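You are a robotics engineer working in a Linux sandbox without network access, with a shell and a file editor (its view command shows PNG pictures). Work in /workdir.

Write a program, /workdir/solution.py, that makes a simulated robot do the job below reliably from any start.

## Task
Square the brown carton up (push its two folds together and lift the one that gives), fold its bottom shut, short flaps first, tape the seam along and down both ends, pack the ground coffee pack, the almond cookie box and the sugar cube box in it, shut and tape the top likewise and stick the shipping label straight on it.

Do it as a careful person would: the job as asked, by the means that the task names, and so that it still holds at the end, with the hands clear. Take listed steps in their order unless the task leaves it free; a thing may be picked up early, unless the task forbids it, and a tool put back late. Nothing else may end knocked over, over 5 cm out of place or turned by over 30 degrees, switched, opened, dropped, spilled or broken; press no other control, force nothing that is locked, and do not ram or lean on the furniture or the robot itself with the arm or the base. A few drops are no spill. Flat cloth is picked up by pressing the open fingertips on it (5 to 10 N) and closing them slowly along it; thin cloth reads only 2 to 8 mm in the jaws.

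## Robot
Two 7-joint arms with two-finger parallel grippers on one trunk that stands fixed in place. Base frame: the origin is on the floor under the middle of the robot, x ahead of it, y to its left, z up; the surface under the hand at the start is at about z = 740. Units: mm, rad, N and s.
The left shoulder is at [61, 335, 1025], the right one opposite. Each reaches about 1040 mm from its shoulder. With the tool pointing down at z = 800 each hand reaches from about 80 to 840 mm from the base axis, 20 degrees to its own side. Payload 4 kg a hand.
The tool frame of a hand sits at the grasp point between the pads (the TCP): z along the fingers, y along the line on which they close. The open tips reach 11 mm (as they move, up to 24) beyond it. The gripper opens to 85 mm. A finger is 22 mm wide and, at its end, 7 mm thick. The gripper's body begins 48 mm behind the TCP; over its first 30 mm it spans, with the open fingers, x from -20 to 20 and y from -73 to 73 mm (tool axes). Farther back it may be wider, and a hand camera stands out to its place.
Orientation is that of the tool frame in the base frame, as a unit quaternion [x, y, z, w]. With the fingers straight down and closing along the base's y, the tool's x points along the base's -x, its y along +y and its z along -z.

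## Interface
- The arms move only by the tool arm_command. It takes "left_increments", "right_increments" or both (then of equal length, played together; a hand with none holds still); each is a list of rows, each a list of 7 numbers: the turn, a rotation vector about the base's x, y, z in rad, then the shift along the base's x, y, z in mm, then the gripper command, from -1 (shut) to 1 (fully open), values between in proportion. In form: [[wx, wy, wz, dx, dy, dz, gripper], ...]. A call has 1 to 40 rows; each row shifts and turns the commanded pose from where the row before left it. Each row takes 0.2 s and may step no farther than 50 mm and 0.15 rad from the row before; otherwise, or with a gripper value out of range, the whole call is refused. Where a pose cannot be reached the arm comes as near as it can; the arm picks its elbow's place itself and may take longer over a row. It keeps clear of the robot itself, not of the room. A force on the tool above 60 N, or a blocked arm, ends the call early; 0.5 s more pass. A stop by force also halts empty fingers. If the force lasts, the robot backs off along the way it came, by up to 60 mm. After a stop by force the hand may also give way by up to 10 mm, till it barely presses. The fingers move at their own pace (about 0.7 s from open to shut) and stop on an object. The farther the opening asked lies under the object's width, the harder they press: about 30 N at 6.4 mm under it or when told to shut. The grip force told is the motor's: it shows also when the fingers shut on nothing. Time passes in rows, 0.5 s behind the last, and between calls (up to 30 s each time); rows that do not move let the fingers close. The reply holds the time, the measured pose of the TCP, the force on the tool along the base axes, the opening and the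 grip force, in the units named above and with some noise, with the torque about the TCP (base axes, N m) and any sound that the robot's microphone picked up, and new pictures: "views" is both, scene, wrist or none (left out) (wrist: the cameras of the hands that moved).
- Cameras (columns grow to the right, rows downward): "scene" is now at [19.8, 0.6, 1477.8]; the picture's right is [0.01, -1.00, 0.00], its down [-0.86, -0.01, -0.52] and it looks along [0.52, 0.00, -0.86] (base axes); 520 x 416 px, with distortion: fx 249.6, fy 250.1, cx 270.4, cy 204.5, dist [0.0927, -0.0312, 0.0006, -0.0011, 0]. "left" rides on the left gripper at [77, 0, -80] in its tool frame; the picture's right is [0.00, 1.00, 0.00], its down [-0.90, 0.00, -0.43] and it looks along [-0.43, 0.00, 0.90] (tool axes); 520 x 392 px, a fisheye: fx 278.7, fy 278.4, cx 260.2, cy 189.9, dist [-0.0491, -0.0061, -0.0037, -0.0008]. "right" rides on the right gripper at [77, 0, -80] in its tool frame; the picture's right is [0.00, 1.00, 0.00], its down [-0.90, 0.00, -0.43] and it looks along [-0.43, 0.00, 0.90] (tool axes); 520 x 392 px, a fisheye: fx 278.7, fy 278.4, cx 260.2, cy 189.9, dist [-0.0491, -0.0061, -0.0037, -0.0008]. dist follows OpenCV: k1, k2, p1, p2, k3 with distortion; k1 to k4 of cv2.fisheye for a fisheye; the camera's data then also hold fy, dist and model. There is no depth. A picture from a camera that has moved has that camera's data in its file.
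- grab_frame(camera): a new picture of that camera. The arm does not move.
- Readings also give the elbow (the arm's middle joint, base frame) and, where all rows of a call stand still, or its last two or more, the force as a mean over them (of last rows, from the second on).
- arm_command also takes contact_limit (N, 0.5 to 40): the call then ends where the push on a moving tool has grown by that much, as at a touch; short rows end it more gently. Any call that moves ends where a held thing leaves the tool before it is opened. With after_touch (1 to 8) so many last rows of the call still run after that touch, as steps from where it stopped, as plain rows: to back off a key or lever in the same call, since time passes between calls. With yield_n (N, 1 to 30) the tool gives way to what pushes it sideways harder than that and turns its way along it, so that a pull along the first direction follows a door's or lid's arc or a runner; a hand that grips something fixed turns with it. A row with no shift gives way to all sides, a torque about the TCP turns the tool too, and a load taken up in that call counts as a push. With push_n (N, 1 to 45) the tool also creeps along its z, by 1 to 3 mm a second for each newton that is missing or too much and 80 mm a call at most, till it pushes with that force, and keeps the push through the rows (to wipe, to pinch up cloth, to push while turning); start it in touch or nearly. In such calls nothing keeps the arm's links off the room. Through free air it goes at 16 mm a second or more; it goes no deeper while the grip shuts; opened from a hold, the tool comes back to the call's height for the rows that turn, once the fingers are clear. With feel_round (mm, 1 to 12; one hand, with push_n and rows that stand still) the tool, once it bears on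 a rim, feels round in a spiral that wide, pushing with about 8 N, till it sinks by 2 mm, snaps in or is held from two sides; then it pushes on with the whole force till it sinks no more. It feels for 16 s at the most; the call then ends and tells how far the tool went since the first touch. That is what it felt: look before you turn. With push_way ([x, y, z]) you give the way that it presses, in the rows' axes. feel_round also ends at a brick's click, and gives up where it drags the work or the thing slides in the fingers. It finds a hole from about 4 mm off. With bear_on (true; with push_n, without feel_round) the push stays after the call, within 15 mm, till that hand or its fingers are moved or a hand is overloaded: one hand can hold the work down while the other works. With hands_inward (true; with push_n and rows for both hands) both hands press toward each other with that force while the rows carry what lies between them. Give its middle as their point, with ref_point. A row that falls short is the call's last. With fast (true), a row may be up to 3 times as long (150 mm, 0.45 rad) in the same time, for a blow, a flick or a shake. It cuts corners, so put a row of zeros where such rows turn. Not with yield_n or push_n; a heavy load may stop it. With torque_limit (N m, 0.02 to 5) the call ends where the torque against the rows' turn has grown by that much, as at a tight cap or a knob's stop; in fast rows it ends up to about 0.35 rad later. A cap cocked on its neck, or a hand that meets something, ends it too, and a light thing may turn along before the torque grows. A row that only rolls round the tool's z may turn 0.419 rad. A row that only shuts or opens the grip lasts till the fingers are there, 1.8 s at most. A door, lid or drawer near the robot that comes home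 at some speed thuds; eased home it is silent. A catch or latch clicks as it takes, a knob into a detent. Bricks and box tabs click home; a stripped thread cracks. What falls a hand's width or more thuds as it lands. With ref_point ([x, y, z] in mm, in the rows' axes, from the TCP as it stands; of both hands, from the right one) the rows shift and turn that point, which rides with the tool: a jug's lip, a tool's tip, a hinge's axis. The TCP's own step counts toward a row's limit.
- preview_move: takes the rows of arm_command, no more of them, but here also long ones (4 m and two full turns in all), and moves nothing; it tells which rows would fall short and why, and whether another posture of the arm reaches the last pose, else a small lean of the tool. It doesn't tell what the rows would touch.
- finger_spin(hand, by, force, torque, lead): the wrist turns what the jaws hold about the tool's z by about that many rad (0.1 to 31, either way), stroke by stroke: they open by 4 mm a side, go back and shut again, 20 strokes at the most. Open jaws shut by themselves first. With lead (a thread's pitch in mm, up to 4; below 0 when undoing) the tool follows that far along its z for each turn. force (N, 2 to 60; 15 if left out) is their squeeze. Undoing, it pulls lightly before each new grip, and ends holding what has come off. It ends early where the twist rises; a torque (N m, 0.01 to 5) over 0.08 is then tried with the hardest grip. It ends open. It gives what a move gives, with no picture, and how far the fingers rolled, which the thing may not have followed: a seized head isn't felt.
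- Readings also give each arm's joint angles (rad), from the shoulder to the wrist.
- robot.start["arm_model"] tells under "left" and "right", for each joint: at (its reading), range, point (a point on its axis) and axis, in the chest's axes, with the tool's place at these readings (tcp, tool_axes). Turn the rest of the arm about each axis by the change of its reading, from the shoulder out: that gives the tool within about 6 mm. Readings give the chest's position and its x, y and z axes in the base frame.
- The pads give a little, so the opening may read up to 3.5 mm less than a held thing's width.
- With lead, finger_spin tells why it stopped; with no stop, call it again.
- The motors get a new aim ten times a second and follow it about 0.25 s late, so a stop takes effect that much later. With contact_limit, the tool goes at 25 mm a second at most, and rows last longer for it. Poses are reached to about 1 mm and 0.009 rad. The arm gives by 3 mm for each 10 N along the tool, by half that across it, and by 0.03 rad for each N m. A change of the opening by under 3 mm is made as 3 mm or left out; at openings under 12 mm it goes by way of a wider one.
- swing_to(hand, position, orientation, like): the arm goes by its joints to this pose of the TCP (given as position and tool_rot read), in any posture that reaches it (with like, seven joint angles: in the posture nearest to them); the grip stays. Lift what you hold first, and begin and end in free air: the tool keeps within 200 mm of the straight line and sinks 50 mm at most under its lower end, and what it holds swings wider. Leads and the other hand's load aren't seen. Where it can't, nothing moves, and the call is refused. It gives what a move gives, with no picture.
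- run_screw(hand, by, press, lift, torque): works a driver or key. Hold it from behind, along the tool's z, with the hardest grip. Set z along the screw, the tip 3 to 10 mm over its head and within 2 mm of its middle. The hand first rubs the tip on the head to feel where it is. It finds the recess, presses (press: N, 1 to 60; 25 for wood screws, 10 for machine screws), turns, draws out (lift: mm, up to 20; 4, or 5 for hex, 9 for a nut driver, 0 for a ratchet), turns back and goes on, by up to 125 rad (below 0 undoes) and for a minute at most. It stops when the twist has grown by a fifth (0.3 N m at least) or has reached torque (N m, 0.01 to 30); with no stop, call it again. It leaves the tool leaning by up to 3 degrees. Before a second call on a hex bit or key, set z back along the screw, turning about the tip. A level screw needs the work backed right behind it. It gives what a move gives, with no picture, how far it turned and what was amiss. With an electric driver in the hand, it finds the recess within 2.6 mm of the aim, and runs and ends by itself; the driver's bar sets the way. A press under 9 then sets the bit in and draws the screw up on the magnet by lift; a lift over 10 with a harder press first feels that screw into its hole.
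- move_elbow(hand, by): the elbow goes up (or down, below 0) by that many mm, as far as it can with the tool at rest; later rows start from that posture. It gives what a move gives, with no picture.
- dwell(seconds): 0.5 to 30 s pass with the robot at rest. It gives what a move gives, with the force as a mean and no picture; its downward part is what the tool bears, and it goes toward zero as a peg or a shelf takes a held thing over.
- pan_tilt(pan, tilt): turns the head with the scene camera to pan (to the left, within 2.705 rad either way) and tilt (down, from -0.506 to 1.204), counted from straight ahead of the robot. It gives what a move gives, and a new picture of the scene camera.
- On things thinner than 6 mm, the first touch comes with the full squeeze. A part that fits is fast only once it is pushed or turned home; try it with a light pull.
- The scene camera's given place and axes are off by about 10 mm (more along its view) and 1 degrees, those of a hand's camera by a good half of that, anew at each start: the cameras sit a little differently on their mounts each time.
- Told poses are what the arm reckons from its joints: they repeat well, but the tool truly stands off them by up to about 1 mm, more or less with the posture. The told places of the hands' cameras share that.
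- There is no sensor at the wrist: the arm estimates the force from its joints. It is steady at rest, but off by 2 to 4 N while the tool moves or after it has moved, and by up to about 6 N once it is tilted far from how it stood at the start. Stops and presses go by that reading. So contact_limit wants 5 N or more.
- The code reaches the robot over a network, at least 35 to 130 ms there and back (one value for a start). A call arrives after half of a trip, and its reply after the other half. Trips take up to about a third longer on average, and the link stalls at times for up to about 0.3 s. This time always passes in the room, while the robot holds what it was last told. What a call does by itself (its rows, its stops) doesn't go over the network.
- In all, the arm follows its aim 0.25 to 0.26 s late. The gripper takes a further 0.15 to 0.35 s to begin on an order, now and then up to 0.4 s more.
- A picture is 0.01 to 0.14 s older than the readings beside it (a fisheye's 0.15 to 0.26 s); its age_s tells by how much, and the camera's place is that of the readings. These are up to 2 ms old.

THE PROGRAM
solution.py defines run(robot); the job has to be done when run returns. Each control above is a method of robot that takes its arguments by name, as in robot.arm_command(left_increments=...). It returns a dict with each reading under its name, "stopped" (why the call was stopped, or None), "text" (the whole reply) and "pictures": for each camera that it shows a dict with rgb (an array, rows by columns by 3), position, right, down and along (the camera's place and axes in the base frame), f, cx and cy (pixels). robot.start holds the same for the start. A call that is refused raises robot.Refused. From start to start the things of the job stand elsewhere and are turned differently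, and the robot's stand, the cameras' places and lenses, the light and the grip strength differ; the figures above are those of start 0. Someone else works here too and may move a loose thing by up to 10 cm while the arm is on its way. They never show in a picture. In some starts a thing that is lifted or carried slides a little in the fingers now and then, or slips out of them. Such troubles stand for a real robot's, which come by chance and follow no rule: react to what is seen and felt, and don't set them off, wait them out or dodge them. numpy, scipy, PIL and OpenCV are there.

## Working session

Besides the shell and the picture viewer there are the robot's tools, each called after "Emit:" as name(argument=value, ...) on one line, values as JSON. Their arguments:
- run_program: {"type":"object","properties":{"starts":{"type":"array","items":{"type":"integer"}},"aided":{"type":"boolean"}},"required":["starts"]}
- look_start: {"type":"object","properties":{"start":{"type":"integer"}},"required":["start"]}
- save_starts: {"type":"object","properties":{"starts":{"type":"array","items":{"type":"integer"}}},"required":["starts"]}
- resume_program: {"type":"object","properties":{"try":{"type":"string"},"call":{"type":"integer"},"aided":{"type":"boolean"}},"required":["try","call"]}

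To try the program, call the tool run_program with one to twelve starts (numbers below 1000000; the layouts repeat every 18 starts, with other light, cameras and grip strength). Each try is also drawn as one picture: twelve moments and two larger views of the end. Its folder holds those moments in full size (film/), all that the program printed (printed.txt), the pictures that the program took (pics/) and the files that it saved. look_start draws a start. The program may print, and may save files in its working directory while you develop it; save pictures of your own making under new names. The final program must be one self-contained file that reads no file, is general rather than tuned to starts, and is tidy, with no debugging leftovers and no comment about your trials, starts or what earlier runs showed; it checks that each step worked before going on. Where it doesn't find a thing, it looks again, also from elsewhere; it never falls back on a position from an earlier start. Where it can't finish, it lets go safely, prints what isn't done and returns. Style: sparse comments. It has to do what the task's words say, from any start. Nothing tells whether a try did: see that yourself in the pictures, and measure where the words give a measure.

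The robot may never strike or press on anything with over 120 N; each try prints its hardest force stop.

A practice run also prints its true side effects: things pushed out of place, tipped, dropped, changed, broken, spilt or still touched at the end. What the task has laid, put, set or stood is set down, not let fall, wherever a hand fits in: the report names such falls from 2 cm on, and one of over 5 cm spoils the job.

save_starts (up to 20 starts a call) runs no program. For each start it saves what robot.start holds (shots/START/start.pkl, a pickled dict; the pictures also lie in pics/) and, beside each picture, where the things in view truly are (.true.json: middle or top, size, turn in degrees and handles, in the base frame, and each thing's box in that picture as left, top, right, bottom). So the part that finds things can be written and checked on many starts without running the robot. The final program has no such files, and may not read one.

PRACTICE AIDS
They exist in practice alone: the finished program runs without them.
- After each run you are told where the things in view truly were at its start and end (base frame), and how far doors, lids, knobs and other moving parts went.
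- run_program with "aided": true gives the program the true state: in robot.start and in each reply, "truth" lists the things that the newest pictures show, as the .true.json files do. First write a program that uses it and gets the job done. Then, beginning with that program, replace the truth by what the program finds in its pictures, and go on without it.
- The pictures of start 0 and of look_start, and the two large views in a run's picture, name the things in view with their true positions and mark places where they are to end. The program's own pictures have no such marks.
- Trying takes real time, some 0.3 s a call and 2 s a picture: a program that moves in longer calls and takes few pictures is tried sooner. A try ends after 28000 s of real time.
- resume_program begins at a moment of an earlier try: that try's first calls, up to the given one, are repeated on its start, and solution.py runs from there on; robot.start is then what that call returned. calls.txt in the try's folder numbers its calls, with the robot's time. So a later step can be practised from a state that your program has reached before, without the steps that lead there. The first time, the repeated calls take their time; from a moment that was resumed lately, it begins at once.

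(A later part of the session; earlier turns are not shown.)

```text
truly, at the start (base frame, mm): brown carton middle [433.0, -181.0, 742.0], turned -92.0 degrees; ground coffee pack middle [281.0, -91.0, 760.0], turned -88.0 degrees; brown carton inside top [389.0, -180.0, 813.0], turned -92.0 degrees; almond cookie box middle [325.0, 45.0, 759.0], turned 88.0 degrees; sugar cube box middle [475.0, -22.0, 755.0], turned 176.0 degrees; shipping label middle [567.0, 22.0, 815.0], turned -91.0 degrees; brown carton back top flap middle [516.0, -323.0, 751.0], turned to 0.0 degrees (shut 90.0, open 0.0); brown carton back wall middle [429.0, -321.0, 751.0], turned to 178.0 degrees (shut 90.0, open 0.0); red tape gun middle [419.0, -553.0, 769.0], turned 1.0 degrees; brown carton back bottom flap middle [343.0, -318.0, 751.0], turned to 0.0 degrees (shut 90.0, open 0.0); brown carton front top flap middle [519.0, -183.0, 742.0], turned to 0.0 degrees (shut 90.0, open 0.0); brown carton left top flap middle [516.0, -153.0, 748.0], turned to 0.0 degrees (shut 90.0, open 0.0); carton leaflet middle [794.0, -333.0, 873.0], turned -77.0 degrees; brown carton left wall middle [434.0, -151.0, 748.0], turned to 2.0 degrees (shut 90.0, open 0.0); label feeder middle [597.0, 22.0, 777.0], turned -91.0 degrees; brown carton left bottom flap middle [352.0, -148.0, 748.0], turned to 0.0 degrees (shut 90.0, open 0.0)
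truly, at the end (base frame, mm): brown carton middle [460.0, -119.0, 792.0], turned 20.0 degrees; shipping label middle [476.0, -152.0, 845.0], turned -71.0 degrees; red tape gun middle [420.0, -552.0, 769.0], turned 0.0 degrees; brown carton back top flap middle [501.0, -219.0, 843.0], turned to 90.1 degrees (shut 90.0, open 0.0); red napkin middle [602.0, 271.0, 746.0], its own corners [[571.0, 398.0, 741.0], [647.0, 209.0, 757.0], [619.0, 318.0, 755.0], [731.0, 265.0, 748.0]], 37% lying open; brown carton left top flap middle [424.0, -207.0, 839.0], turned to 89.9 degrees (shut 90.0, open 0.0); brown carton back wall middle [513.0, -252.0, 792.0], turned to 92.3 degrees (shut 90.0, open 0.0); brown carton left wall middle [391.0, -220.0, 792.0], turned to 87.7 degrees (shut 90.0, open 0.0); brown carton front top flap middle [472.0, -153.0, 843.0], turned to 90.2 degrees (shut 90.0, open 0.0); brown carton right top flap middle [549.0, -165.0, 839.0], turned to 89.9 degrees (shut 90.0, open 0.0); carton leaflet middle [794.0, -333.0, 873.0], turned -77.0 degrees
truly, parts that move: brown carton back top flap turns from 90 (shut) to 0 (open) degrees: 0 at the start, -79 to 90.3 on the way, 90.1 at the end; brown carton back wall turns from 90 (shut) to 0 (open) degrees: 178 at the start, 50.9 to 178 on the way, 92.3 at the end; brown carton back bottom flap turns from 90 (shut) to 0 (open) degrees: 0 at the start, -50.2 to 90.3 on the way, 90 at the end; brown carton front top flap turns from 90 (shut) to 0 (open) degrees: 0 at the start, -75.5 to 90.3 on the way, 90.2 at the end; brown carton left top flap turns from 90 (shut) to 0 (open) degrees: 0 at the start, 0 to 106.3 on the way, 89.9 at the end; brown carton left wall turns from 90 (shut) to 0 (open) degrees: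 2 at the start, 2 to 129.1 on the way, 87.7 at the end; brown carton left bottom flap turns from 90 (shut) to 0 (open) degrees: 0 at the start, 0 to 111.8 on the way, 89.7 at the end; brown carton front bottom flap turns from 90 (shut) to 0 (open) degrees: 0 at the start, -29.4 to 90.3 on the way, 90 at the end

start 238: the program ran to its end; ended at 728 s after 368 calls; force stops 0; side effects: none; picture: runs/046_start238/film.png
truly, at the start (base frame, mm): brown carton middle [401.0, -117.0, 742.0], turned -80.0 degrees; ground coffee pack middle [268.0, 71.0, 760.0], turned 168.0 degrees; brown carton inside top [357.0, -125.0, 813.0], turned -80.0 degrees; almond cookie box middle [273.0, 234.0, 759.0], turned 123.0 degrees; sugar cube box middle [446.0, 121.0, 755.0], turned -172.0 degrees; shipping label middle [545.0, 132.0, 815.0], turned -78.0 degrees; brown carton back top flap middle [511.0, -239.0, 751.0], turned to 0.0 degrees (shut 90.0, open 0.0); brown carton back wall middle [426.0, -255.0, 751.0], turned to 178.0 degrees (shut 90.0, open 0.0); brown carton front top flap middle [486.0, -102.0, 742.0], turned to 0.0 degrees (shut 90.0, open 0.0); brown carton left top flap middle [477.0, -73.0, 748.0], turned to 0.0 degrees (shut 90.0, open 0.0); brown carton left wall middle [396.0, -87.0, 748.0], turned to 2.0 degrees (shut 90.0, open 0.0); brown carton back bottom flap middle [341.0, -270.0, 751.0], turned to 0.0 degrees (shut 90.0, open 0.0); carton leaflet middle [790.0, -173.0, 873.0], turned -94.0 degrees; label feeder middle [575.0, 138.0, 777.0], turned -78.0 degrees; brown carton front bottom flap middle [316.0, -132.0, 742.0], turned to 0.0 degrees (shut 90.0, open 0.0); brown carton left bottom flap middle [315.0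, -102.0, 748.0], turned to 0.0 degrees (shut 90.0, open 0.0)
truly, at the end (base frame, mm): brown carton middle [442.0, -105.0, 792.0], turned 21.0 degrees; shipping label middle [459.0, -138.0, 845.0], turned -70.0 degrees; red tape gun middle [460.0, -445.0, 769.0], turned 2.0 degrees; red napkin middle [553.0, 371.0, 748.0], its own corners [[522.0, 498.0, 741.0], [591.0, 316.0, 754.0], [569.0, 418.0, 755.0], [680.0, 365.0, 749.0]], 36% lying open; brown carton back top flap middle [486.0, -204.0, 843.0], turned to 90.1 degrees (shut 90.0, open 0.0); brown carton back wall middle [499.0, -238.0, 792.0], turned to 92.6 degrees (shut 90.0, open 0.0); brown carton left top flap middle [408.0, -194.0, 839.0], turned to 89.9 degrees (shut 90.0, open 0.0); label feeder middle [575.0, 138.0, 777.0], turned -78.0 degrees; brown carton left wall middle [375.0, -208.0, 792.0], turned to 87.4 degrees (shut 90.0, open 0.0); brown carton front top flap middle [455.0, -139.0, 843.0], turned to 90.2 degrees (shut 90.0, open 0.0); brown carton right top flap middle [533.0, -149.0, 839.0], turned to 89.9 degrees (shut 90.0, open 0.0)
truly, parts that move: brown carton back top flap turns from 90 (shut) to 0 (open) degrees: 0 at the start, -79 to 90.3 on the way, 90.1 at the end; brown carton back wall turns from 90 (shut) to 0 (open) degrees: 178 at the start, 51.1 to 178 on the way, 92.6 at the end; brown carton front top flap turns from 90 (shut) to 0 (open) degrees: 0 at the start, -73.8 to 90.3 on the way, 90.2 at the end; brown carton left top flap turns from 90 (shut) to 0 (open) degrees: 0 at the start, 0 to 107.1 on the way, 89.9 at the end; brown carton left wall turns from 90 (shut) to 0 (open) degrees: 2 at the start, 2 to 128.9 on the way, 87.4 at the end; brown carton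 back bottom flap turns from 90 (shut) to 0 (open) degrees: 0 at the start, -46.6 to 90.3 on the way, 90 at the end; brown carton front bottom flap turns from 90 (shut) to 0 (open) degrees: 0 at the start, -34.6 to 90.3 on the way, 90 at the end; brown carton left bottom flap turns from 90 (shut) to 0 (open) degrees: 0 at the start, 0 to 111.5 on the way, 89.7 at the end

start 239: the program ran to its end; ended at 734 s after 369 calls; force stops 0; side effects: none; picture: runs/046_start239/film.png
truly, at the start (base frame, mm): brown carton middle [567.0, -167.0, 742.0], turned -59.0 degrees; ground coffee pack middle [494.0, 28.0, 760.0], turned 9.0 degrees; brown carton inside top [529.0, -190.0, 813.0], turned -59.0 degrees; almond cookie box middle [498.0, 162.0, 759.0], turned 93.0 degrees; sugar cube box middle [614.0, 103.0, 755.0], turned -106.0 degrees; shipping label middle [706.0, 77.0, 815.0], turned -94.0 degrees; brown carton left bottom flap middle [481.0, -184.0, 748.0], turned to 0.0 degrees (shut 90.0, open 0.0); brown carton front bottom flap middle [494.0, -212.0, 742.0], turned to 0.0 degrees (shut 90.0, open 0.0); brown carton back bottom flap middle [566.0, -331.0, 751.0], turned to 0.0 degrees (shut 90.0, open 0.0); brown carton left wall middle [552.0, -141.0, 748.0], turned to 2.0 degrees (shut 90.0, open 0.0); brown carton back wall middle [640.0, -286.0, 751.0], turned to 178.0 degrees (shut 90.0, open 0.0); label feeder middle [736.0, 75.0, 777.0], turned -94.0 degrees; brown carton left top flap middle [622.0, -98.0, 748.0], turned to 0.0 degrees (shut 90.0, open 0.0); brown carton front top flap middle [641.0, -122.0, 742.0], turned to 0.0 degrees (shut 90.0, open 0.0); brown carton back top flap middle [714.0, -241.0,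 751.0], turned to 0.0 degrees (shut 90.0, open 0.0); red napkin middle [753.0, 321.0, 748.0], its own corners [[722.0, 448.0, 741.0], [791.0, 266.0, 754.0], [769.0, 368.0, 755.0], [880.0, 315.0, 749.0]], 36% lying open
truly, at the end (base frame, mm): brown carton middle [511.0, -136.0, 792.0], turned 14.0 degrees; shipping label middle [524.0, -170.0, 845.0], turned -77.0 degrees; red tape gun middle [604.0, -508.0, 769.0], turned -5.0 degrees; brown carton back top flap middle [542.0, -239.0, 843.0], turned to 90.1 degrees (shut 90.0, open 0.0); brown carton left top flap middle [466.0, -219.0, 839.0], turned to 89.9 degrees (shut 90.0, open 0.0); brown carton back wall middle [550.0, -274.0, 792.0], turned to 92.4 degrees (shut 90.0, open 0.0); brown carton left wall middle [432.0, -229.0, 792.0], turned to 87.6 degrees (shut 90.0, open 0.0); brown carton front top flap middle [520.0, -171.0, 843.0], turned to 90.2 degrees (shut 90.0, open 0.0); brown carton right top flap middle [595.0, -191.0, 839.0], turned to 89.9 degrees (shut 90.0, open 0.0); red napkin middle [753.0, 321.0, 748.0], its own corners [[722.0, 448.0, 741.0], [791.0, 266.0, 754.0], [769.0, 368.0, 755.0], [880.0, 315.0, 749.0]], 36% lying open
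truly, parts that move: brown carton left bottom flap turns from 90 (shut) to 0 (open) degrees: 0 at the start, 0 to 109.6 on the way, 89.7 at the end; brown carton front bottom flap turns from 90 (shut) to 0 (open) degrees: 0 at the start, -36.2 to 90.3 on the way, 90 at the end; brown carton back bottom flap turns from 90 (shut) to 0 (open) degrees: 0 at the start, -44.4 to 90.3 on the way, 90 at the end; brown carton left wall turns from 90 (shut) to 0 (open) degrees: 2 at the start, 2 to 128.7 on the way, 87.6 at the end; brown carton back wall turns from 90 (shut) to 0 (open) degrees: 178 at the start, 51.3 to 178 on the way, 92.4 at the end; brown carton left top flap turns from 90 (shut) to 0 (open) degrees: 0 at the start, 0 to 107.7 on the way, 89.9 at the end; brown carton front top flap turns from 90 (shut) to 0 (open) degrees: 0 at the start, -77.5 to 90.3 on the way, 90.2 at the end; brown carton back top flap turns from 90 (shut) to 0 (open) degrees: 0 at the start, -77.4 to 90.3 on the way, 90.1 at the end

start 240: the program ran to its end; ended at 700 s after 368 calls; force stops 0; side effects: none; picture: runs/046_start240/film.png
truly, at the start (base frame, mm): brown carton middle [496.0, -160.0, 742.0], turned -92.0 degrees; ground coffee pack middle [489.0, 13.0, 760.0], turned 170.0 degrees; brown carton inside top [451.0, -159.0, 813.0], turned -92.0 degrees; almond cookie box middle [454.0, 139.0, 759.0], turned -95.0 degrees; sugar cube box middle [775.0, -126.0, 755.0], turned 72.0 degrees; shipping label middle [662.0, 91.0, 815.0], turned -123.0 degrees; brown carton back wall middle [491.0, -300.0, 751.0], turned to 178.0 degrees (shut 90.0, open 0.0); brown carton back bottom flap middle [405.0, -297.0, 751.0], turned to 0.0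 degrees (shut 90.0, open 0.0); brown carton back top flap middle [577.0, -303.0, 751.0], turned to 0.0 degrees (shut 90.0, open 0.0); brown carton left wall middle [497.0, -130.0, 748.0], turned to 2.0 degrees (shut 90.0, open 0.0); brown carton front bottom flap middle [410.0, -157.0, 742.0], turned to 0.0 degrees (shut 90.0, open 0.0); brown carton left bottom flap middle [414.0, -127.0, 748.0], turned to 0.0 degrees (shut 90.0, open 0.0); brown carton front top flap middle [582.0, -163.0, 742.0], turned to 0.0 degrees (shut 90.0, open 0.0); label feeder middle [687.0, 74.0, 777.0], turned -123.0 degrees; brown carton left top flap middle [579.0, -133.0, 748.0], turned to 0.0 degrees (shut 90.0, open 0.0); red tape gun middle [586.0, -496.0, 769.0], turned 10.0 degrees
truly, at the end (base frame, mm): brown carton middle [502.0, -142.0, 792.0], turned 13.0 degrees; shipping label middle [513.0, -175.0, 845.0], turned -77.0 degrees; red tape gun middle [588.0, -499.0, 769.0], turned 9.0 degrees; brown carton back top flap middle [532.0, -245.0, 843.0], turned to 90.0 degrees (shut 90.0, open 0.0); brown carton left top flap middle [456.0, -225.0, 839.0], turned to 89.9 degrees (shut 90.0, open 0.0); brown carton back wall middle [540.0, -280.0, 792.0], turned to 92.0 degrees (shut 90.0, open 0.0); brown carton left wall middle [422.0, -235.0, 792.0], turned to 88.0 degrees (shut 90.0, open 0.0); brown carton front top flap middle [510.0, -176.0, 843.0], turned to 90.2 degrees (shut 90.0, open 0.0); brown carton right top flap middle [586.0, -197.0, 839.0], turned to 89.9 degrees (shut 90.0, open 0.0); red napkin middle [752.0, 321.0, 748.0], its own corners [[722.0, 448.0, 741.0], [791.0, 266.0, 754.0], [769.0, 368.0, 755.0], [880.0, 315.0, 749.0]], 36% lying open;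 brown carton right wall middle [620.0, -187.0, 792.0], turned to 88.0 degrees (shut 90.0, open 0.0)
truly, parts that move: brown carton back wall turns from 90 (shut) to 0 (open) degrees: 178 at the start, 50.9 to 178 on the way, 92 at the end; brown carton back bottom flap turns from 90 (shut) to 0 (open) degrees: 0 at the start, -26.5 to 90.3 on the way, 90 at the end; brown carton back top flap turns from 90 (shut) to 0 (open) degrees: 0 at the start, -78.6 to 90.3 on the way, 90 at the end; brown carton left wall turns from 90 (shut) to 0 (open) degrees: 2 at the start, 2 to 129.1 on the way, 88 at the end; brown carton front bottom flap turns from 90 (shut) to 0 (open) degrees: 0 at the start, -49.6 to 90.3 on the way, 90 at the end; brown carton left bottom flap turns from 90 (shut) to 0 (open) degrees: 0 at the start, 0 to 115.1 on the way, 89.7 at the end; brown carton front top flap turns from 90 (shut) to 0 (open) degrees: 0 at the start, -76.8 to 90.3 on the way, 90.2 at the end; brown carton left top flap turns from 90 (shut) to 0 (open) degrees: 0 at the start, 0 to 108.6 on the way, 89.9 at the end

start 241: the program ran to its end; ended at 711 s after 380 calls; force stops 0; side effects: none; picture: runs/046_start241/film.png
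truly, at the start (base frame, mm): brown carton middle [422.0, -202.0, 742.0], turned -95.0 degrees; ground coffee pack middle [390.0, 0.0, 760.0], turned 9.0 degrees; brown carton inside top [378.0, -198.0, 813.0], turned -95.0 degrees; almond cookie box middle [277.0, 95.0, 759.0], turned 94.0 degrees; sugar cube box middle [397.0, 121.0, 755.0], turned 80.0 degrees; shipping label middle [540.0, 38.0, 815.0], turned -120.0 degrees; label feeder middle [566.0, 23.0, 777.0], turned -120.0 degrees; red napkin middle [602.0, 271.0, 748.0], its own corners [[572.0, 398.0, 741.0], [641.0, 216.0, 754.0], [619.0, 318.0, 755.0], [730.0, 265.0, 749.0]], 36% lying open; brown carton back top flap middle [496.0, -349.0, 751.0], turned to 0.0 degrees (shut 90.0, open 0.0); brown carton back wall middle [410.0, -341.0, 751.0], turned to 178.0 degrees (shut 90.0, open 0.0); brown carton front top flap middle [508.0, -209.0, 742.0], turned to 0.0 degrees (shut 90.0, open 0.0); brown carton left top flap middle [507.0, -179.0, 748.0], turned to 0.0 degrees (shut 90.0, open 0.0); brown carton left wall middle [425.0, -172.0, 748.0], turned to 2.0 degrees (shut 90.0, open 0.0); brown carton back bottom flap middle [324.0, -334.0, 751.0], turned to 0.0 degrees (shut 90.0, open 0.0); brown carton front bottom flap middle [336.0, -194.0, 742.0], turned to 0.0 degrees (shut 90.0, open 0.0); brown carton left bottom flap middle [342.0, -165.0, 748.0], turned to 0.0 degrees (shut 90.0, open 0.0)
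truly, at the end (base frame, mm): brown carton middle [459.0, -144.0, 792.0], turned 20.0 degrees; shipping label middle [476.0, -176.0, 845.0], turned -68.0 degrees; red tape gun middle [419.0, -549.0, 769.0], turned -6.0 degrees; brown carton back top flap middle [501.0, -244.0, 843.0], turned to 90.1 degrees (shut 90.0, open 0.0); brown carton left top flap middle [423.0, -232.0, 839.0], turned to 89.9 degrees (shut 90.0, open 0.0); brown carton back wall middle [513.0, -278.0, 792.0], turned to 92.6 degrees (shut 90.0, open 0.0); red napkin middle [602.0, 271.0, 747.0], its own corners [[572.0, 398.0, 741.0], [641.0, 216.0, 755.0], [619.0, 318.0, 755.0], [730.0, 265.0, 749.0]], 36% lying open; brown carton left wall middle [390.0, -245.0, 792.0], turned to 87.4 degrees (shut 90.0, open 0.0); brown carton front top flap middle [471.0, -178.0, 843.0], turned to 90.2 degrees (shut 90.0, open 0.0); brown carton right top flap middle [549.0, -190.0, 839.0], turned to 89.9 degrees (shut 90.0, open 0.0); brown carton right wall middle [582.0, -177.0, 792.0], turned to 87.4 degrees (shut 90.0, open 0.0)
truly, parts that move: brown carton back top flap turns from 90 (shut) to 0 (open) degrees: 0 at the start, -75.2 to 90.3 on the way, 90.1 at the end; brown carton back wall turns from 90 (shut) to 0 (open) degrees: 178 at the start, 51.2 to 178 on the way, 92.6 at the end; brown carton front top flap turns from 90 (shut) to 0 (open) degrees: 0 at the start, -79.1 to 90.3 on the way, 90.2 at the end; brown carton left top flap turns from 90 (shut) to 0 (open) degrees: 0 at the start, 0 to 109 on the way, 89.9 at the end; brown carton left wall turns from 90 (shut) to 0 (open) degrees: 2 at the start, 2 to 128.8 on the way, 87.4 at the end; brown carton back bottom flap turns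 from 90 (shut) to 0 (open) degrees: 0 at the start, -36.6 to 90.3 on the way, 90 at the end; brown carton front bottom flap turns from 90 (shut) to 0 (open) degrees: 0 at the start, -43.5 to 90.3 on the way, 90 at the end; brown carton left bottom flap turns from 90 (shut) to 0 (open) degrees: 0 at the start, 0 to 111.5 on the way, 89.7 at the end

start 242: the program ran to its end; ended at 774 s after 403 calls; force stops 0; side effects: none; picture: runs/046_start242/film.png
truly, at the start (base frame, mm): brown carton middle [636.0, -215.0, 742.0], turned -79.0 degrees; ground coffee pack middle [421.0, 8.0, 760.0], turned -88.0 degrees; brown carton inside top [592.0, -224.0, 813.0], turned -79.0 degrees; almond cookie box middle [393.0, -197.0, 759.0], turned 33.0 degrees; sugar cube box middle [568.0, 13.0, 755.0], turned -75.0 degrees; shipping label middle [706.0, -26.0, 815.0], turned -90.0 degrees; brown carton back bottom flap middle [578.0, -369.0, 751.0], turned to 0.0 degrees (shut 90.0, open 0.0); red tape gun middle [531.0, -554.0, 769.0], turned 3.0 degrees; brown carton front bottom flap middle [551.0, -232.0, 742.0], turned to 0.0 degrees (shut 90.0, open 0.0); brown carton back wall middle [663.0, -352.0, 751.0], turned to 178.0 degrees (shut 90.0, open 0.0); brown carton left bottom flap middle [549.0, -201.0, 748.0], turned to 0.0 degrees (shut 90.0, open 0.0); red napkin middle [702.0, 221.0, 748.0], its own corners [[672.0, 348.0, 741.0], [741.0, 166.0, 754.0], [719.0, 268.0, 755.0], [830.0, 215.0, 749.0]], 36% lying open; label feeder middle [736.0, -26.0, 777.0], turned -90.0 degrees; brown carton left wall middle [630.0, -186.0, 748.0], turned to 2.0 degrees (shut 90.0, open 0.0); brown carton back top flap middle [748.0, -336.0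, 751.0], turned to 0.0 degrees (shut 90.0, open 0.0)
truly, at the end (base frame, mm): brown carton middle [463.0, -152.0, 792.0], turned 16.0 degrees; shipping label middle [478.0, -185.0, 845.0], turned -73.0 degrees; red tape gun middle [532.0, -558.0, 769.0], turned 4.0 degrees; brown carton back top flap middle [499.0, -254.0, 843.0], turned to 90.0 degrees (shut 90.0, open 0.0); brown carton left top flap middle [422.0, -237.0, 839.0], turned to 89.9 degrees (shut 90.0, open 0.0); brown carton back wall middle [508.0, -289.0, 792.0], turned to 92.7 degrees (shut 90.0, open 0.0); brown carton left wall middle [388.0, -248.0, 792.0], turned to 87.3 degrees (shut 90.0, open 0.0); brown carton front top flap middle [473.0, -187.0, 843.0], turned to 90.2 degrees (shut 90.0, open 0.0); brown carton right top flap middle [550.0, -204.0, 839.0], turned to 89.9 degrees (shut 90.0, open 0.0); brown carton right wall middle [584.0, -193.0, 792.0], turned to 87.3 degrees (shut 90.0, open 0.0); red napkin middle [702.0, 221.0, 748.0], its own corners [[672.0, 348.0, 741.0], [741.0, 166.0, 754.0], [719.0, 268.0, 755.0], [830.0, 215.0, 749.0]], 36% lying open
truly, parts that move: brown carton back bottom flap turns from 90 (shut) to 0 (open) degrees: 0 at the start, -44 to 90.3 on the way, 90 at the end; brown carton front bottom flap turns from 90 (shut) to 0 (open) degrees: 0 at the start, -36.1 to 90.3 on the way, 90 at the end; brown carton back wall turns from 90 (shut) to 0 (open) degrees: 178 at the start, 51.3 to 178 on the way, 92.7 at the end; brown carton left bottom flap turns from 90 (shut) to 0 (open) degrees: 0 at the start, 0 to 112.8 on the way, 89.7 at the end; brown carton left wall turns from 90 (shut) to 0 (open) degrees: 2 at the start, 2 to 128.7 on the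 way, 87.3 at the end; brown carton back top flap turns from 90 (shut) to 0 (open) degrees: 0 at the start, -79.1 to 90.3 on the way, 90 at the end; brown carton left top flap turns from 90 (shut) to 0 (open) degrees: 0 at the start, -0.2 to 107.7 on the way, 89.9 at the end; brown carton front top flap turns from 90 (shut) to 0 (open) degrees: 0 at the start, -75.5 to 90.3 on the way, 90.2 at the end

start 243: the program ran to its end; ended at 717 s after 381 calls; force stops 0; side effects: none; picture: runs/046_start243/film.png
truly, at the start (base frame, mm): ground coffee pack middle [507.0, 143.0, 760.0], turned -14.0 degrees; brown carton inside top [646.0, -44.0, 813.0], turned -95.0 degrees; almond cookie box middle [483.0, 286.0, 759.0], turned -43.0 degrees; sugar cube box middle [645.0, 192.0, 755.0], turned 104.0 degrees; shipping label middle [757.0, 175.0, 815.0], turned -72.0 degrees; brown carton back bottom flap middle [592.0, -179.0, 751.0], turned to 0.0 degrees (shut 90.0, open 0.0); brown carton front bottom flap middle [604.0, -40.0, 742.0], turned to 0.0 degrees (shut 90.0, open 0.0); brown carton left bottom flap middle [611.0, -10.0, 748.0], turned to 0.0 degrees (shut 90.0, open 0.0); brown carton back wall middle [678.0, -187.0, 751.0], turned to 178.0 degrees (shut 90.0, open 0.0); brown carton left wall middle [693.0, -18.0, 748.0], turned to 2.0 degrees (shut 90.0, open 0.0); red napkin middle [753.0, 421.0, 748.0], its own corners [[722.0, 548.0, 741.0], [791.0, 366.0, 754.0], [769.0, 468.0, 755.0], [880.0, 415.0, 749.0]], 36% lying open; label feeder middle [785.0, 185.0, 777.0], turned -72.0 degrees
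truly, at the end (base frame, mm): brown carton middle [527.0, -93.0, 792.0], turned 16.0 degrees; shipping label middle [540.0, -126.0, 845.0], turned -75.0 degrees; red tape gun middle [625.0, -420.0, 769.0], turned 1.0 degrees; brown carton back top flap middle [561.0, -195.0, 843.0], turned to 90.1 degrees (shut 90.0, open 0.0); brown carton left top flap middle [485.0, -178.0, 839.0], turned to 89.9 degrees (shut 90.0, open 0.0); brown carton back wall middle [571.0, -230.0, 792.0], turned to 92.3 degrees (shut 90.0, open 0.0); brown carton left wall middle [451.0, -189.0, 792.0], turned to 87.7 degrees (shut 90.0, open 0.0); red napkin middle [753.0, 421.0, 748.0], its own corners [[722.0, 548.0, 741.0], [791.0, 366.0, 754.0], [769.0, 468.0, 755.0], [880.0, 415.0, 749.0]], 36% lying open; brown carton front top flap middle [537.0, -127.0, 843.0], turned to 90.2 degrees (shut 90.0, open 0.0); brown carton right top flap middle [613.0, -145.0, 839.0], turned to 89.9 degrees (shut 90.0, open 0.0)
truly, parts that move: brown carton back bottom flap turns from 90 (shut) to 0 (open) degrees: 0 at the start, -39.2 to 90.3 on the way, 90 at the end; brown carton front bottom flap turns from 90 (shut) to 0 (open) degrees: 0 at the start, -41.9 to 90.3 on the way, 90 at the end; brown carton left bottom flap turns from 90 (shut) to 0 (open) degrees: 0 at the start, 0 to 111.9 on the way, 89.7 at the end; brown carton back wall turns from 90 (shut) to 0 (open) degrees: 178 at the start, 51.2 to 178 on the way, 92.3 at the end; brown carton left wall turns from 90 (shut) to 0 (open) degrees: 2 at the start, 2 to 128.8 on the way, 87.7 at the end; brown carton left top flap turns from 90 (shut) to 0 (open) degrees: 0 at the start, 0 to 107.3 on the way, 89.9 at the end; brown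 carton front top flap turns from 90 (shut) to 0 (open) degrees: 0 at the start, -76.6 to 90.3 on the way, 90.2 at the end; brown carton right bottom flap turns from 90 (shut) to 0 (open) degrees: -0 at the start, -0 to 108.9 on the way, 89.7 at the end

start 221: the program ran to its end; ended at 757 s after 383 calls; force stops 0; side effects: none; picture: runs/046_start221/film.png
truly, at the start (base frame, mm): brown carton middle [567.0, -167.0, 742.0], turned -59.0 degrees; ground coffee pack middle [494.0, 28.0, 760.0], turned 9.0 degrees; brown carton inside top [529.0, -190.0, 813.0], turned -59.0 degrees; almond cookie box middle [498.0, 163.0, 759.0], turned 93.0 degrees; sugar cube box middle [614.0, 103.0, 755.0], turned -106.0 degrees; shipping label middle [706.0, 77.0, 815.0], turned -94.0 degrees; brown carton left bottom flap middle [481.0, -184.0, 748.0], turned to 0.0 degrees (shut 90.0, open 0.0); brown carton front bottom flap middle [494.0, -212.0, 742.0], turned to 0.0 degrees (shut 90.0, open 0.0); brown carton left wall middle [552.0, -141.0, 748.0], turned to 2.0 degrees (shut 90.0, open 0.0); brown carton back bottom flap middle [567.0, -331.0, 751.0], turned to 0.0 degrees (shut 90.0, open 0.0); brown carton left top flap middle [622.0, -98.0, 748.0], turned to 0.0 degrees (shut 90.0, open 0.0); brown carton back wall middle [640.0, -286.0, 751.0], turned to 178.0 degrees (shut 90.0, open 0.0); brown carton front top flap middle [641.0, -122.0, 742.0], turned to 0.0 degrees (shut 90.0, open 0.0); label feeder middle [736.0, 75.0, 777.0], turned -94.0 degrees; brown carton back top flap middle [714.0, -241.0, 751.0], turned to 0.0 degrees (shut 90.0, open 0.0)
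truly, at the end (base frame, mm): brown carton middle [506.0, -135.0, 792.0], turned 14.0 degrees; shipping label middle [518.0, -169.0, 845.0], turned -76.0 degrees; red tape gun middle [603.0, -508.0, 769.0], turned -4.0 degrees; brown carton back top flap middle [537.0, -238.0, 843.0], turned to 90.0 degrees (shut 90.0, open 0.0); brown carton left top flap middle [461.0, -218.0, 839.0], turned to 89.9 degrees (shut 90.0, open 0.0); brown carton back wall middle [546.0, -273.0, 792.0], turned to 92.4 degrees (shut 90.0, open 0.0); brown carton left wall middle [427.0, -228.0, 792.0], turned to 87.6 degrees (shut 90.0, open 0.0); brown carton front top flap middle [514.0, -169.0, 843.0], turned to 90.2 degrees (shut 90.0, open 0.0); brown carton right top flap middle [590.0, -189.0, 839.0], turned to 89.9 degrees (shut 90.0, open 0.0); red napkin middle [752.0, 321.0, 748.0], its own corners [[722.0, 448.0, 741.0], [791.0, 267.0, 754.0], [769.0, 368.0, 755.0], [880.0, 315.0, 749.0]], 36% lying open
truly, parts that move: brown carton left bottom flap turns from 90 (shut) to 0 (open) degrees: 0 at the start, 0 to 111.9 on the way, 89.7 at the end; brown carton front bottom flap turns from 90 (shut) to 0 (open) degrees: 0 at the start, -38.1 to 90.3 on the way, 90 at the end; brown carton left wall turns from 90 (shut) to 0 (open) degrees: 2 at the start, 2 to 128.7 on the way, 87.6 at the end; brown carton back bottom flap turns from 90 (shut) to 0 (open) degrees: 0 at the start, -43 to 90.3 on the way, 90 at the end; brown carton left top flap turns from 90 (shut) to 0 (open) degrees: 0 at the start, 0 to 107.3 on the way, 89.9 at the end; brown carton back wall turns from 90 (shut) to 0 (open) degrees: 178 at the start, 51.4 to 178 on the way, 92.4 at the end; brown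 carton front top flap turns from 90 (shut) to 0 (open) degrees: 0 at the start, -76.9 to 90.3 on the way, 90.2 at the end; brown carton back top flap turns from 90 (shut) to 0 (open) degrees: 0 at the start, -78.1 to 90.3 on the way, 90 at the end

start 223: the program ran to its end; ended at 684 s after 364 calls; force stops 0; side effects: none; picture: runs/046_start223/film.png
truly, at the start (base frame, mm): brown carton middle [422.0, -202.0, 742.0], turned -95.0 degrees; ground coffee pack middle [390.0, 0.0, 760.0], turned 9.0 degrees; brown carton inside top [378.0, -198.0, 813.0], turned -95.0 degrees; almond cookie box middle [277.0, 95.0, 759.0], turned 94.0 degrees; sugar cube box middle [397.0, 121.0, 755.0], turned 80.0 degrees; shipping label middle [540.0, 38.0, 815.0], turned -120.0 degrees; brown carton back top flap middle [496.0, -349.0, 751.0], turned to 0.0 degrees (shut 90.0, open 0.0); brown carton back wall middle [410.0, -341.0, 751.0], turned to 178.0 degrees (shut 90.0, open 0.0); brown carton front top flap middle [508.0, -209.0, 742.0], turned to 0.0 degrees (shut 90.0, open 0.0); brown carton left top flap middle [507.0, -179.0, 748.0], turned to 0.0 degrees (shut 90.0, open 0.0); brown carton left wall middle [425.0, -172.0, 748.0], turned to 2.0 degrees (shut 90.0, open 0.0); brown carton back bottom flap middle [324.0, -334.0, 751.0], turned to 0.0 degrees (shut 90.0, open 0.0); label feeder middle [566.0, 23.0, 777.0], turned -120.0 degrees; brown carton front bottom flap middle [336.0, -194.0, 742.0], turned to 0.0 degrees (shut 90.0, open 0.0); brown carton left bottom flap middle [342.0, -165.0, 748.0], turned to 0.0 degrees (shut 90.0, open 0.0); carton leaflet middle [760.0, -239.0, 873.0], turned -89.0 degrees
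truly, at the end (base frame, mm): brown carton middle [470.0, -144.0, 792.0], turned 18.0 degrees; shipping label middle [485.0, -177.0, 845.0], turned -74.0 degrees; red tape gun middle [420.0, -551.0, 769.0], turned -6.0 degrees; brown carton back top flap middle [509.0, -244.0, 843.0], turned to 90.1 degrees (shut 90.0, open 0.0); brown carton left top flap middle [431.0, -230.0, 839.0], turned to 89.9 degrees (shut 90.0, open 0.0); brown carton back wall middle [520.0, -278.0, 792.0], turned to 92.5 degrees (shut 90.0, open 0.0); red napkin middle [602.0, 271.0, 747.0], its own corners [[572.0, 398.0, 741.0], [641.0, 216.0, 755.0], [619.0, 318.0, 755.0], [730.0, 265.0, 749.0]], 36% lying open; brown carton left wall middle [398.0, -243.0, 792.0], turned to 87.5 degrees (shut 90.0, open 0.0); brown carton front top flap middle [481.0, -178.0, 843.0], turned to 90.2 degrees (shut 90.0, open 0.0); brown carton right top flap middle [558.0, -192.0, 839.0], turned to 89.9 degrees (shut 90.0, open 0.0); brown carton right wall middle [591.0, -179.0, 792.0], turned to 87.5 degrees (shut 90.0, open 0.0)
truly, parts that move: brown carton back top flap turns from 90 (shut) to 0 (open) degrees: 0 at the start, -79.2 to 90.3 on the way, 90.1 at the end; brown carton back wall turns from 90 (shut) to 0 (open) degrees: 178 at the start, 51.4 to 178 on the way, 92.5 at the end; brown carton front top flap turns from 90 (shut) to 0 (open) degrees: 0 at the start, -75.5 to 90.3 on the way, 90.2 at the end; brown carton left top flap turns from 90 (shut) to 0 (open) degrees: 0 at the start, 0 to 107 on the way, 89.9 at the end; brown carton left wall turns from 90 (shut) to 0 (open) degrees: 2 at the start, 2 to 128.6 on the way, 87.5 at the end; brown carton back bottom flap turns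 from 90 (shut) to 0 (open) degrees: 0 at the start, -39.6 to 90.3 on the way, 90 at the end; brown carton front bottom flap turns from 90 (shut) to 0 (open) degrees: 0 at the start, -41.6 to 90.3 on the way, 90 at the end; brown carton left bottom flap turns from 90 (shut) to 0 (open) degrees: 0 at the start, 0 to 112 on the way, 89.7 at the end
```

```bash
cd /workdir; echo 232; awk '/^== 6/{f=1} f' runs/046_start232/log.txt | grep -v "^        q" | cut -c1-170 | grep -v "^#.*spread" | head -30; echo 233; grep -B42 "^FAILED" runs/046_start233/log.txt | grep -v "^        q" | cut -c1-170 | head -34; grep "^==" runs/046_start233/log.txt | tail -8
```

```text
232
== 6 opening the top  call 176 t=368 box 515 -228 13.5
   T spread c=491,-154,792 yaw=13.0 tilt=90 bb=90 bt=-79 bw=92 fb=90 ft=-74 lb=90 lt=0 lw=88 rt=0 rw=88
#182 see_open:1621 t=384 |l 430,42,1001 F1,-1,1 w85 |r 481,-236,1058 F-0,-1,-1 w85
   carton q 0.95 moved 0.5 4.9 -0.3 [-2. -1. -1. 39.  5.] ERR 5.6 -1.6 0.2
   T seen c=492,-153,792 yaw=13.0 tilt=90 bb=90 bt=-41 bw=92 ft=-38 lb=90 lt=0 lw=88 rt=0 rw=88
== 7 packing  call 183 t=384 box 514 -223 13.2
#184 pick:1919 t=387 |l 430,42,1001 F0,-1,1 w85 |r 450,-500,1060 F-0,-1,0 w85
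#185 pick:1920 t=389 |l 384,-15,862 F0,-2,0 w76 |r 450,-500,1060 F-0,-1,1 w85
   found ground coffee pack 385 -15 1.6 q 0.88 ERR 0.1 -0.1 -0.4
#187 pick:1923 t=391 |l 385,-15,811 F2,-2,-1 w76 |r 450,-500,1060 F-0,-1,1 w85
#188 pick:1924 t=393 |l 385,-15,777 F-0,-0,0 w76 |r 450,-500,1060 F-0,-1,1 w85
#189 pick:1924 t=395 |l 385,-15,777 F-0,-1,1 w57 |r 450,-500,1060 F-0,-1,1 w85
#190 pick:1926 t=397 |l 385,-15,992 F-1,-2,0 w48 |r 450,-500,1060 F-2,-0,1 w85 heard=thud STOP row 8 (left hand): the held thing left the tool; the commanded pose is now 
#191 withdraw:2055 t=399 |l 385,-15,993 F-1,-2,0 w85 |r 450,-500,1060 F-2,-0,1 w85
#192 withdraw:2056 t=399 |l 385,-14,1031 F1,-1,-2 w85 |r 450,-500,1060 F-2,-1,1 w85
#193 stow:1954 t=402 |l 430,46,1030 F2,-2,-0 w85 |r 480,-230,1058 F0,0,-1 w85
   carton q 0.95 moved -0.6 0.6 -0.1 [-2. -0. -2. 39.  3.] ERR 5.0 -1.0 0.1
   T seen c=492,-153,792 yaw=13.0 tilt=90 bb=90 bt=-41 bw=92 fb=90 ft=-38 lb=90 lt=0 lw=88 rt=0 rw=88
   packed ground coffee pack 0
#196 peer:1463 t=405 |l 430,46,1030 F2,-1,-1 w85 |r 450,-501,1060 F-1,-1,-1 w85
#197 peer:1464 t=407 |l 384,-15,965 F1,-1,-1 w85 |r 450,-500,1060 F0,0,-1 w85
   found ground coffee pack 387 -14 0.8 q 0.82 ERR 0.1 -0.5 -1.2
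#199 pick:1920 t=409 |l 387,-15,862 F0,-2,-1 w76 |r 450,-500,1060 F1,0,-1 w85
   found ground coffee pack 387 -14 -178.9 q 0.87 ERR 0.4 -0.4 -0.9
#201 pick:1923 t=411 |l 386,-15,812 F0,-2,-0 w76 |r 450,-500,1060 F1,0,-1 w85
#202 pick:1924 t=413 |l 387,-14,776 F0,-0,1 w76 |r 450,-500,1060 F1,0,-1 w85
#203 pick:1924 t=415 |l 387,-14,777 F0,-0,1 w57 |r 450,-500,1060 F1,0,-1 w85
#204 pick:1926 t=417 |l 387,-14,992 F1,-1,0 w51 |r 450,-500,1060 F1,0,-1 w85 heard=thud STOP row 8 (left hand): the held thing left the tool; the commanded pose is now th
#205 withdraw:2055 t=419 |l 387,-14,992 F1,-1,0 w85 |r 450,-500,1060 F1,0,-1 w85
#206 withdraw:2056 t=420 |l 388,-14,1030 F0,-3,0 w85 |r 450,-500,1060 F1,-0,-1 w85
233
   roller -114.5 -3.0 95.4 lean -55.4  aim -112.7 98.0  F [-1.5 -1.4  7.4]
#308 bear:1806 t=597 |l 480,-146,859 F-4,6,22 w86 |r 244,-265,974 F-2,-3,8 w25
   SHORT right hand : row 2 (row 2: joint 4 at its end (1 is at the shoulder); short by 3.0 mm and 0.0 rad)
   roller -113.2 -3.0 96.8 lean -55.5  aim -109.7 98.0  F [-3.  -2.1  7.5]
#309 bear:1806 t=598 |l 480,-146,859 F-4,6,21 w86 |r 245,-264,974 F-6,-3,10 w24
   SHORT right hand : row 2 (row 2: joint 4 at its end (1 is at the shoulder); short by 4.0 mm and 0.0 rad)
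   roller -111.3 -1.4 98.2 lean -55.8  aim -108.2 98.0  F [-6.2 -1.6 10.2]
#310 bear:1806 t=599 |l 480,-147,859 F-3,6,21 w86 |r 246,-261,975 F-11,-4,15 w24
   roller -108.8 1.8 99.3 lean -55.9  aim -106.7 98.0  F [-11.6  -1.2  15.4]
#311 bear:1806 t=600 |l 480,-147,859 F-3,6,21 w86 |r 247,-260,975 F-12,-4,16 w24
   roller -108.1 2.2 99.2 lean -55.8  aim -105.2 98.0  F [-12.6  -1.   16.1]
#312 bear:1806 t=602 |l 482,-147,859 F-1,4,20 w86 |r 249,-260,975 F-10,-2,15 w24
   roller -105.5 1.9 99.4 lean -55.9  aim -103.7 98.0  F [-10.5  -0.1  15.2]
#313 bear:1806 t=603 |l 482,-147,859 F-1,4,20 w86 |r 254,-259,974 F-8,-1,14 w24
   roller -101.4 0.2 98.3 lean -55.8  aim -100.7 98.0  F [-8.4  0.4 13.6]
#314 bear:1806 t=604 |l 482,-147,859 F-2,4,20 w86 |r 260,-260,973 F-2,-1,9 w23
   roller -95.3 -2.6 97.1 lean -55.9  aim -97.7 98.0  F [-2.3 -0.4  8.6]
#315 bear:1806 t=605 |l 482,-147,859 F-2,4,20 w86 |r 261,-258,973 F-4,-1,9 w23
   roller -94.0 -1.8 96.8 lean -55.7  aim -94.7 98.0  F [-3.8 -0.1  9.2]
#316 bear:1806 t=606 |l 482,-147,859 F-2,4,20 w86 |r 266,-258,972 F-0,-0,3 w22
   roller -91.1 -2.0 93.3 lean -54.8  aim -91.7 98.0  F [-0.4 -0.   2.6]
#317 bear:1806 t=608 |l 482,-147,859 F-2,4,20 w86 |r 267,-257,972 F-2,0,3 w22
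   roller -90.1 -0.4 93.3 lean -54.7  aim -88.7 98.0  F [-2.   0.4  3.5]
#318 bear:1806 t=609 |l 482,-147,859 F-2,4,20 w86 |r 271,-257,972 F-1,-1,1 w22
   roller -87.2 -2.1 92.4 lean -54.4  aim -85.7 98.0  F [-1.5 -0.3  0.7]
#319 bear:1806 t=610 |l 482,-147,859 F-2,4,20 w86 |r 273,-256,972 F-3,-0,3 w22
   roller -85.3 -0.9 92.3 lean -54.4  aim -82.7 98.0  F [-3.4  0.4  2.6]
#320 bear:1806 t=611 |l 482,-147,859 F-2,4,20 w86 |r 276,-256,972 F-3,-1,2 w22
   roller -82.4 -2.6 92.4 lean -54.4  aim -81.2 98.0  F [-2.7 -0.5  2.3]
FAILED the tape gun doesn't meet the carton | tape:1874 lay_strip:1863 tape_near_end:1839 tail:1816 bear:1810
== 4 taping the bottom  call 106 t=219 box 491 -210 13.4
== 5 turning the carton over  call 166 t=334 box 489 -205 13.5
== 6 opening the top  call 190 t=388 box 505 -232 13.1
== 7 packing  call 197 t=404 box 495 -208 12.9
== 8 folding the top  call 245 t=484 box 495 -209 13.0
== 9 taping the top  call 269 t=530 box 495 -211 12.3
== 10 labelling  call 409 t=784 box 498 -212 13.4
== 11 end  call 453 t=859 box 498 -212 13.4
```

```bash
cd /workdir; wc -l src/*; ls runs | tail -15
```

```text
   141 src/00_base.py
   197 src/05_dbg.py
    85 src/10_arm.py
   159 src/20_bot.py
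    65 src/30_shapes.py
   145 src/40_cam.py
   135 src/42_looks.py
   120 src/44_eyes.py
    58 src/45_truth.py
   195 src/50_paths.py
   162 src/60_plan.py
   666 src/70_job.py
  2128 total
045_start5
045_start6
045_start9
046_start221
046_start223
046_start232
046_start233
046_start235
046_start237
046_start238
046_start239
046_start240
046_start241
046_start242
046_start243
```

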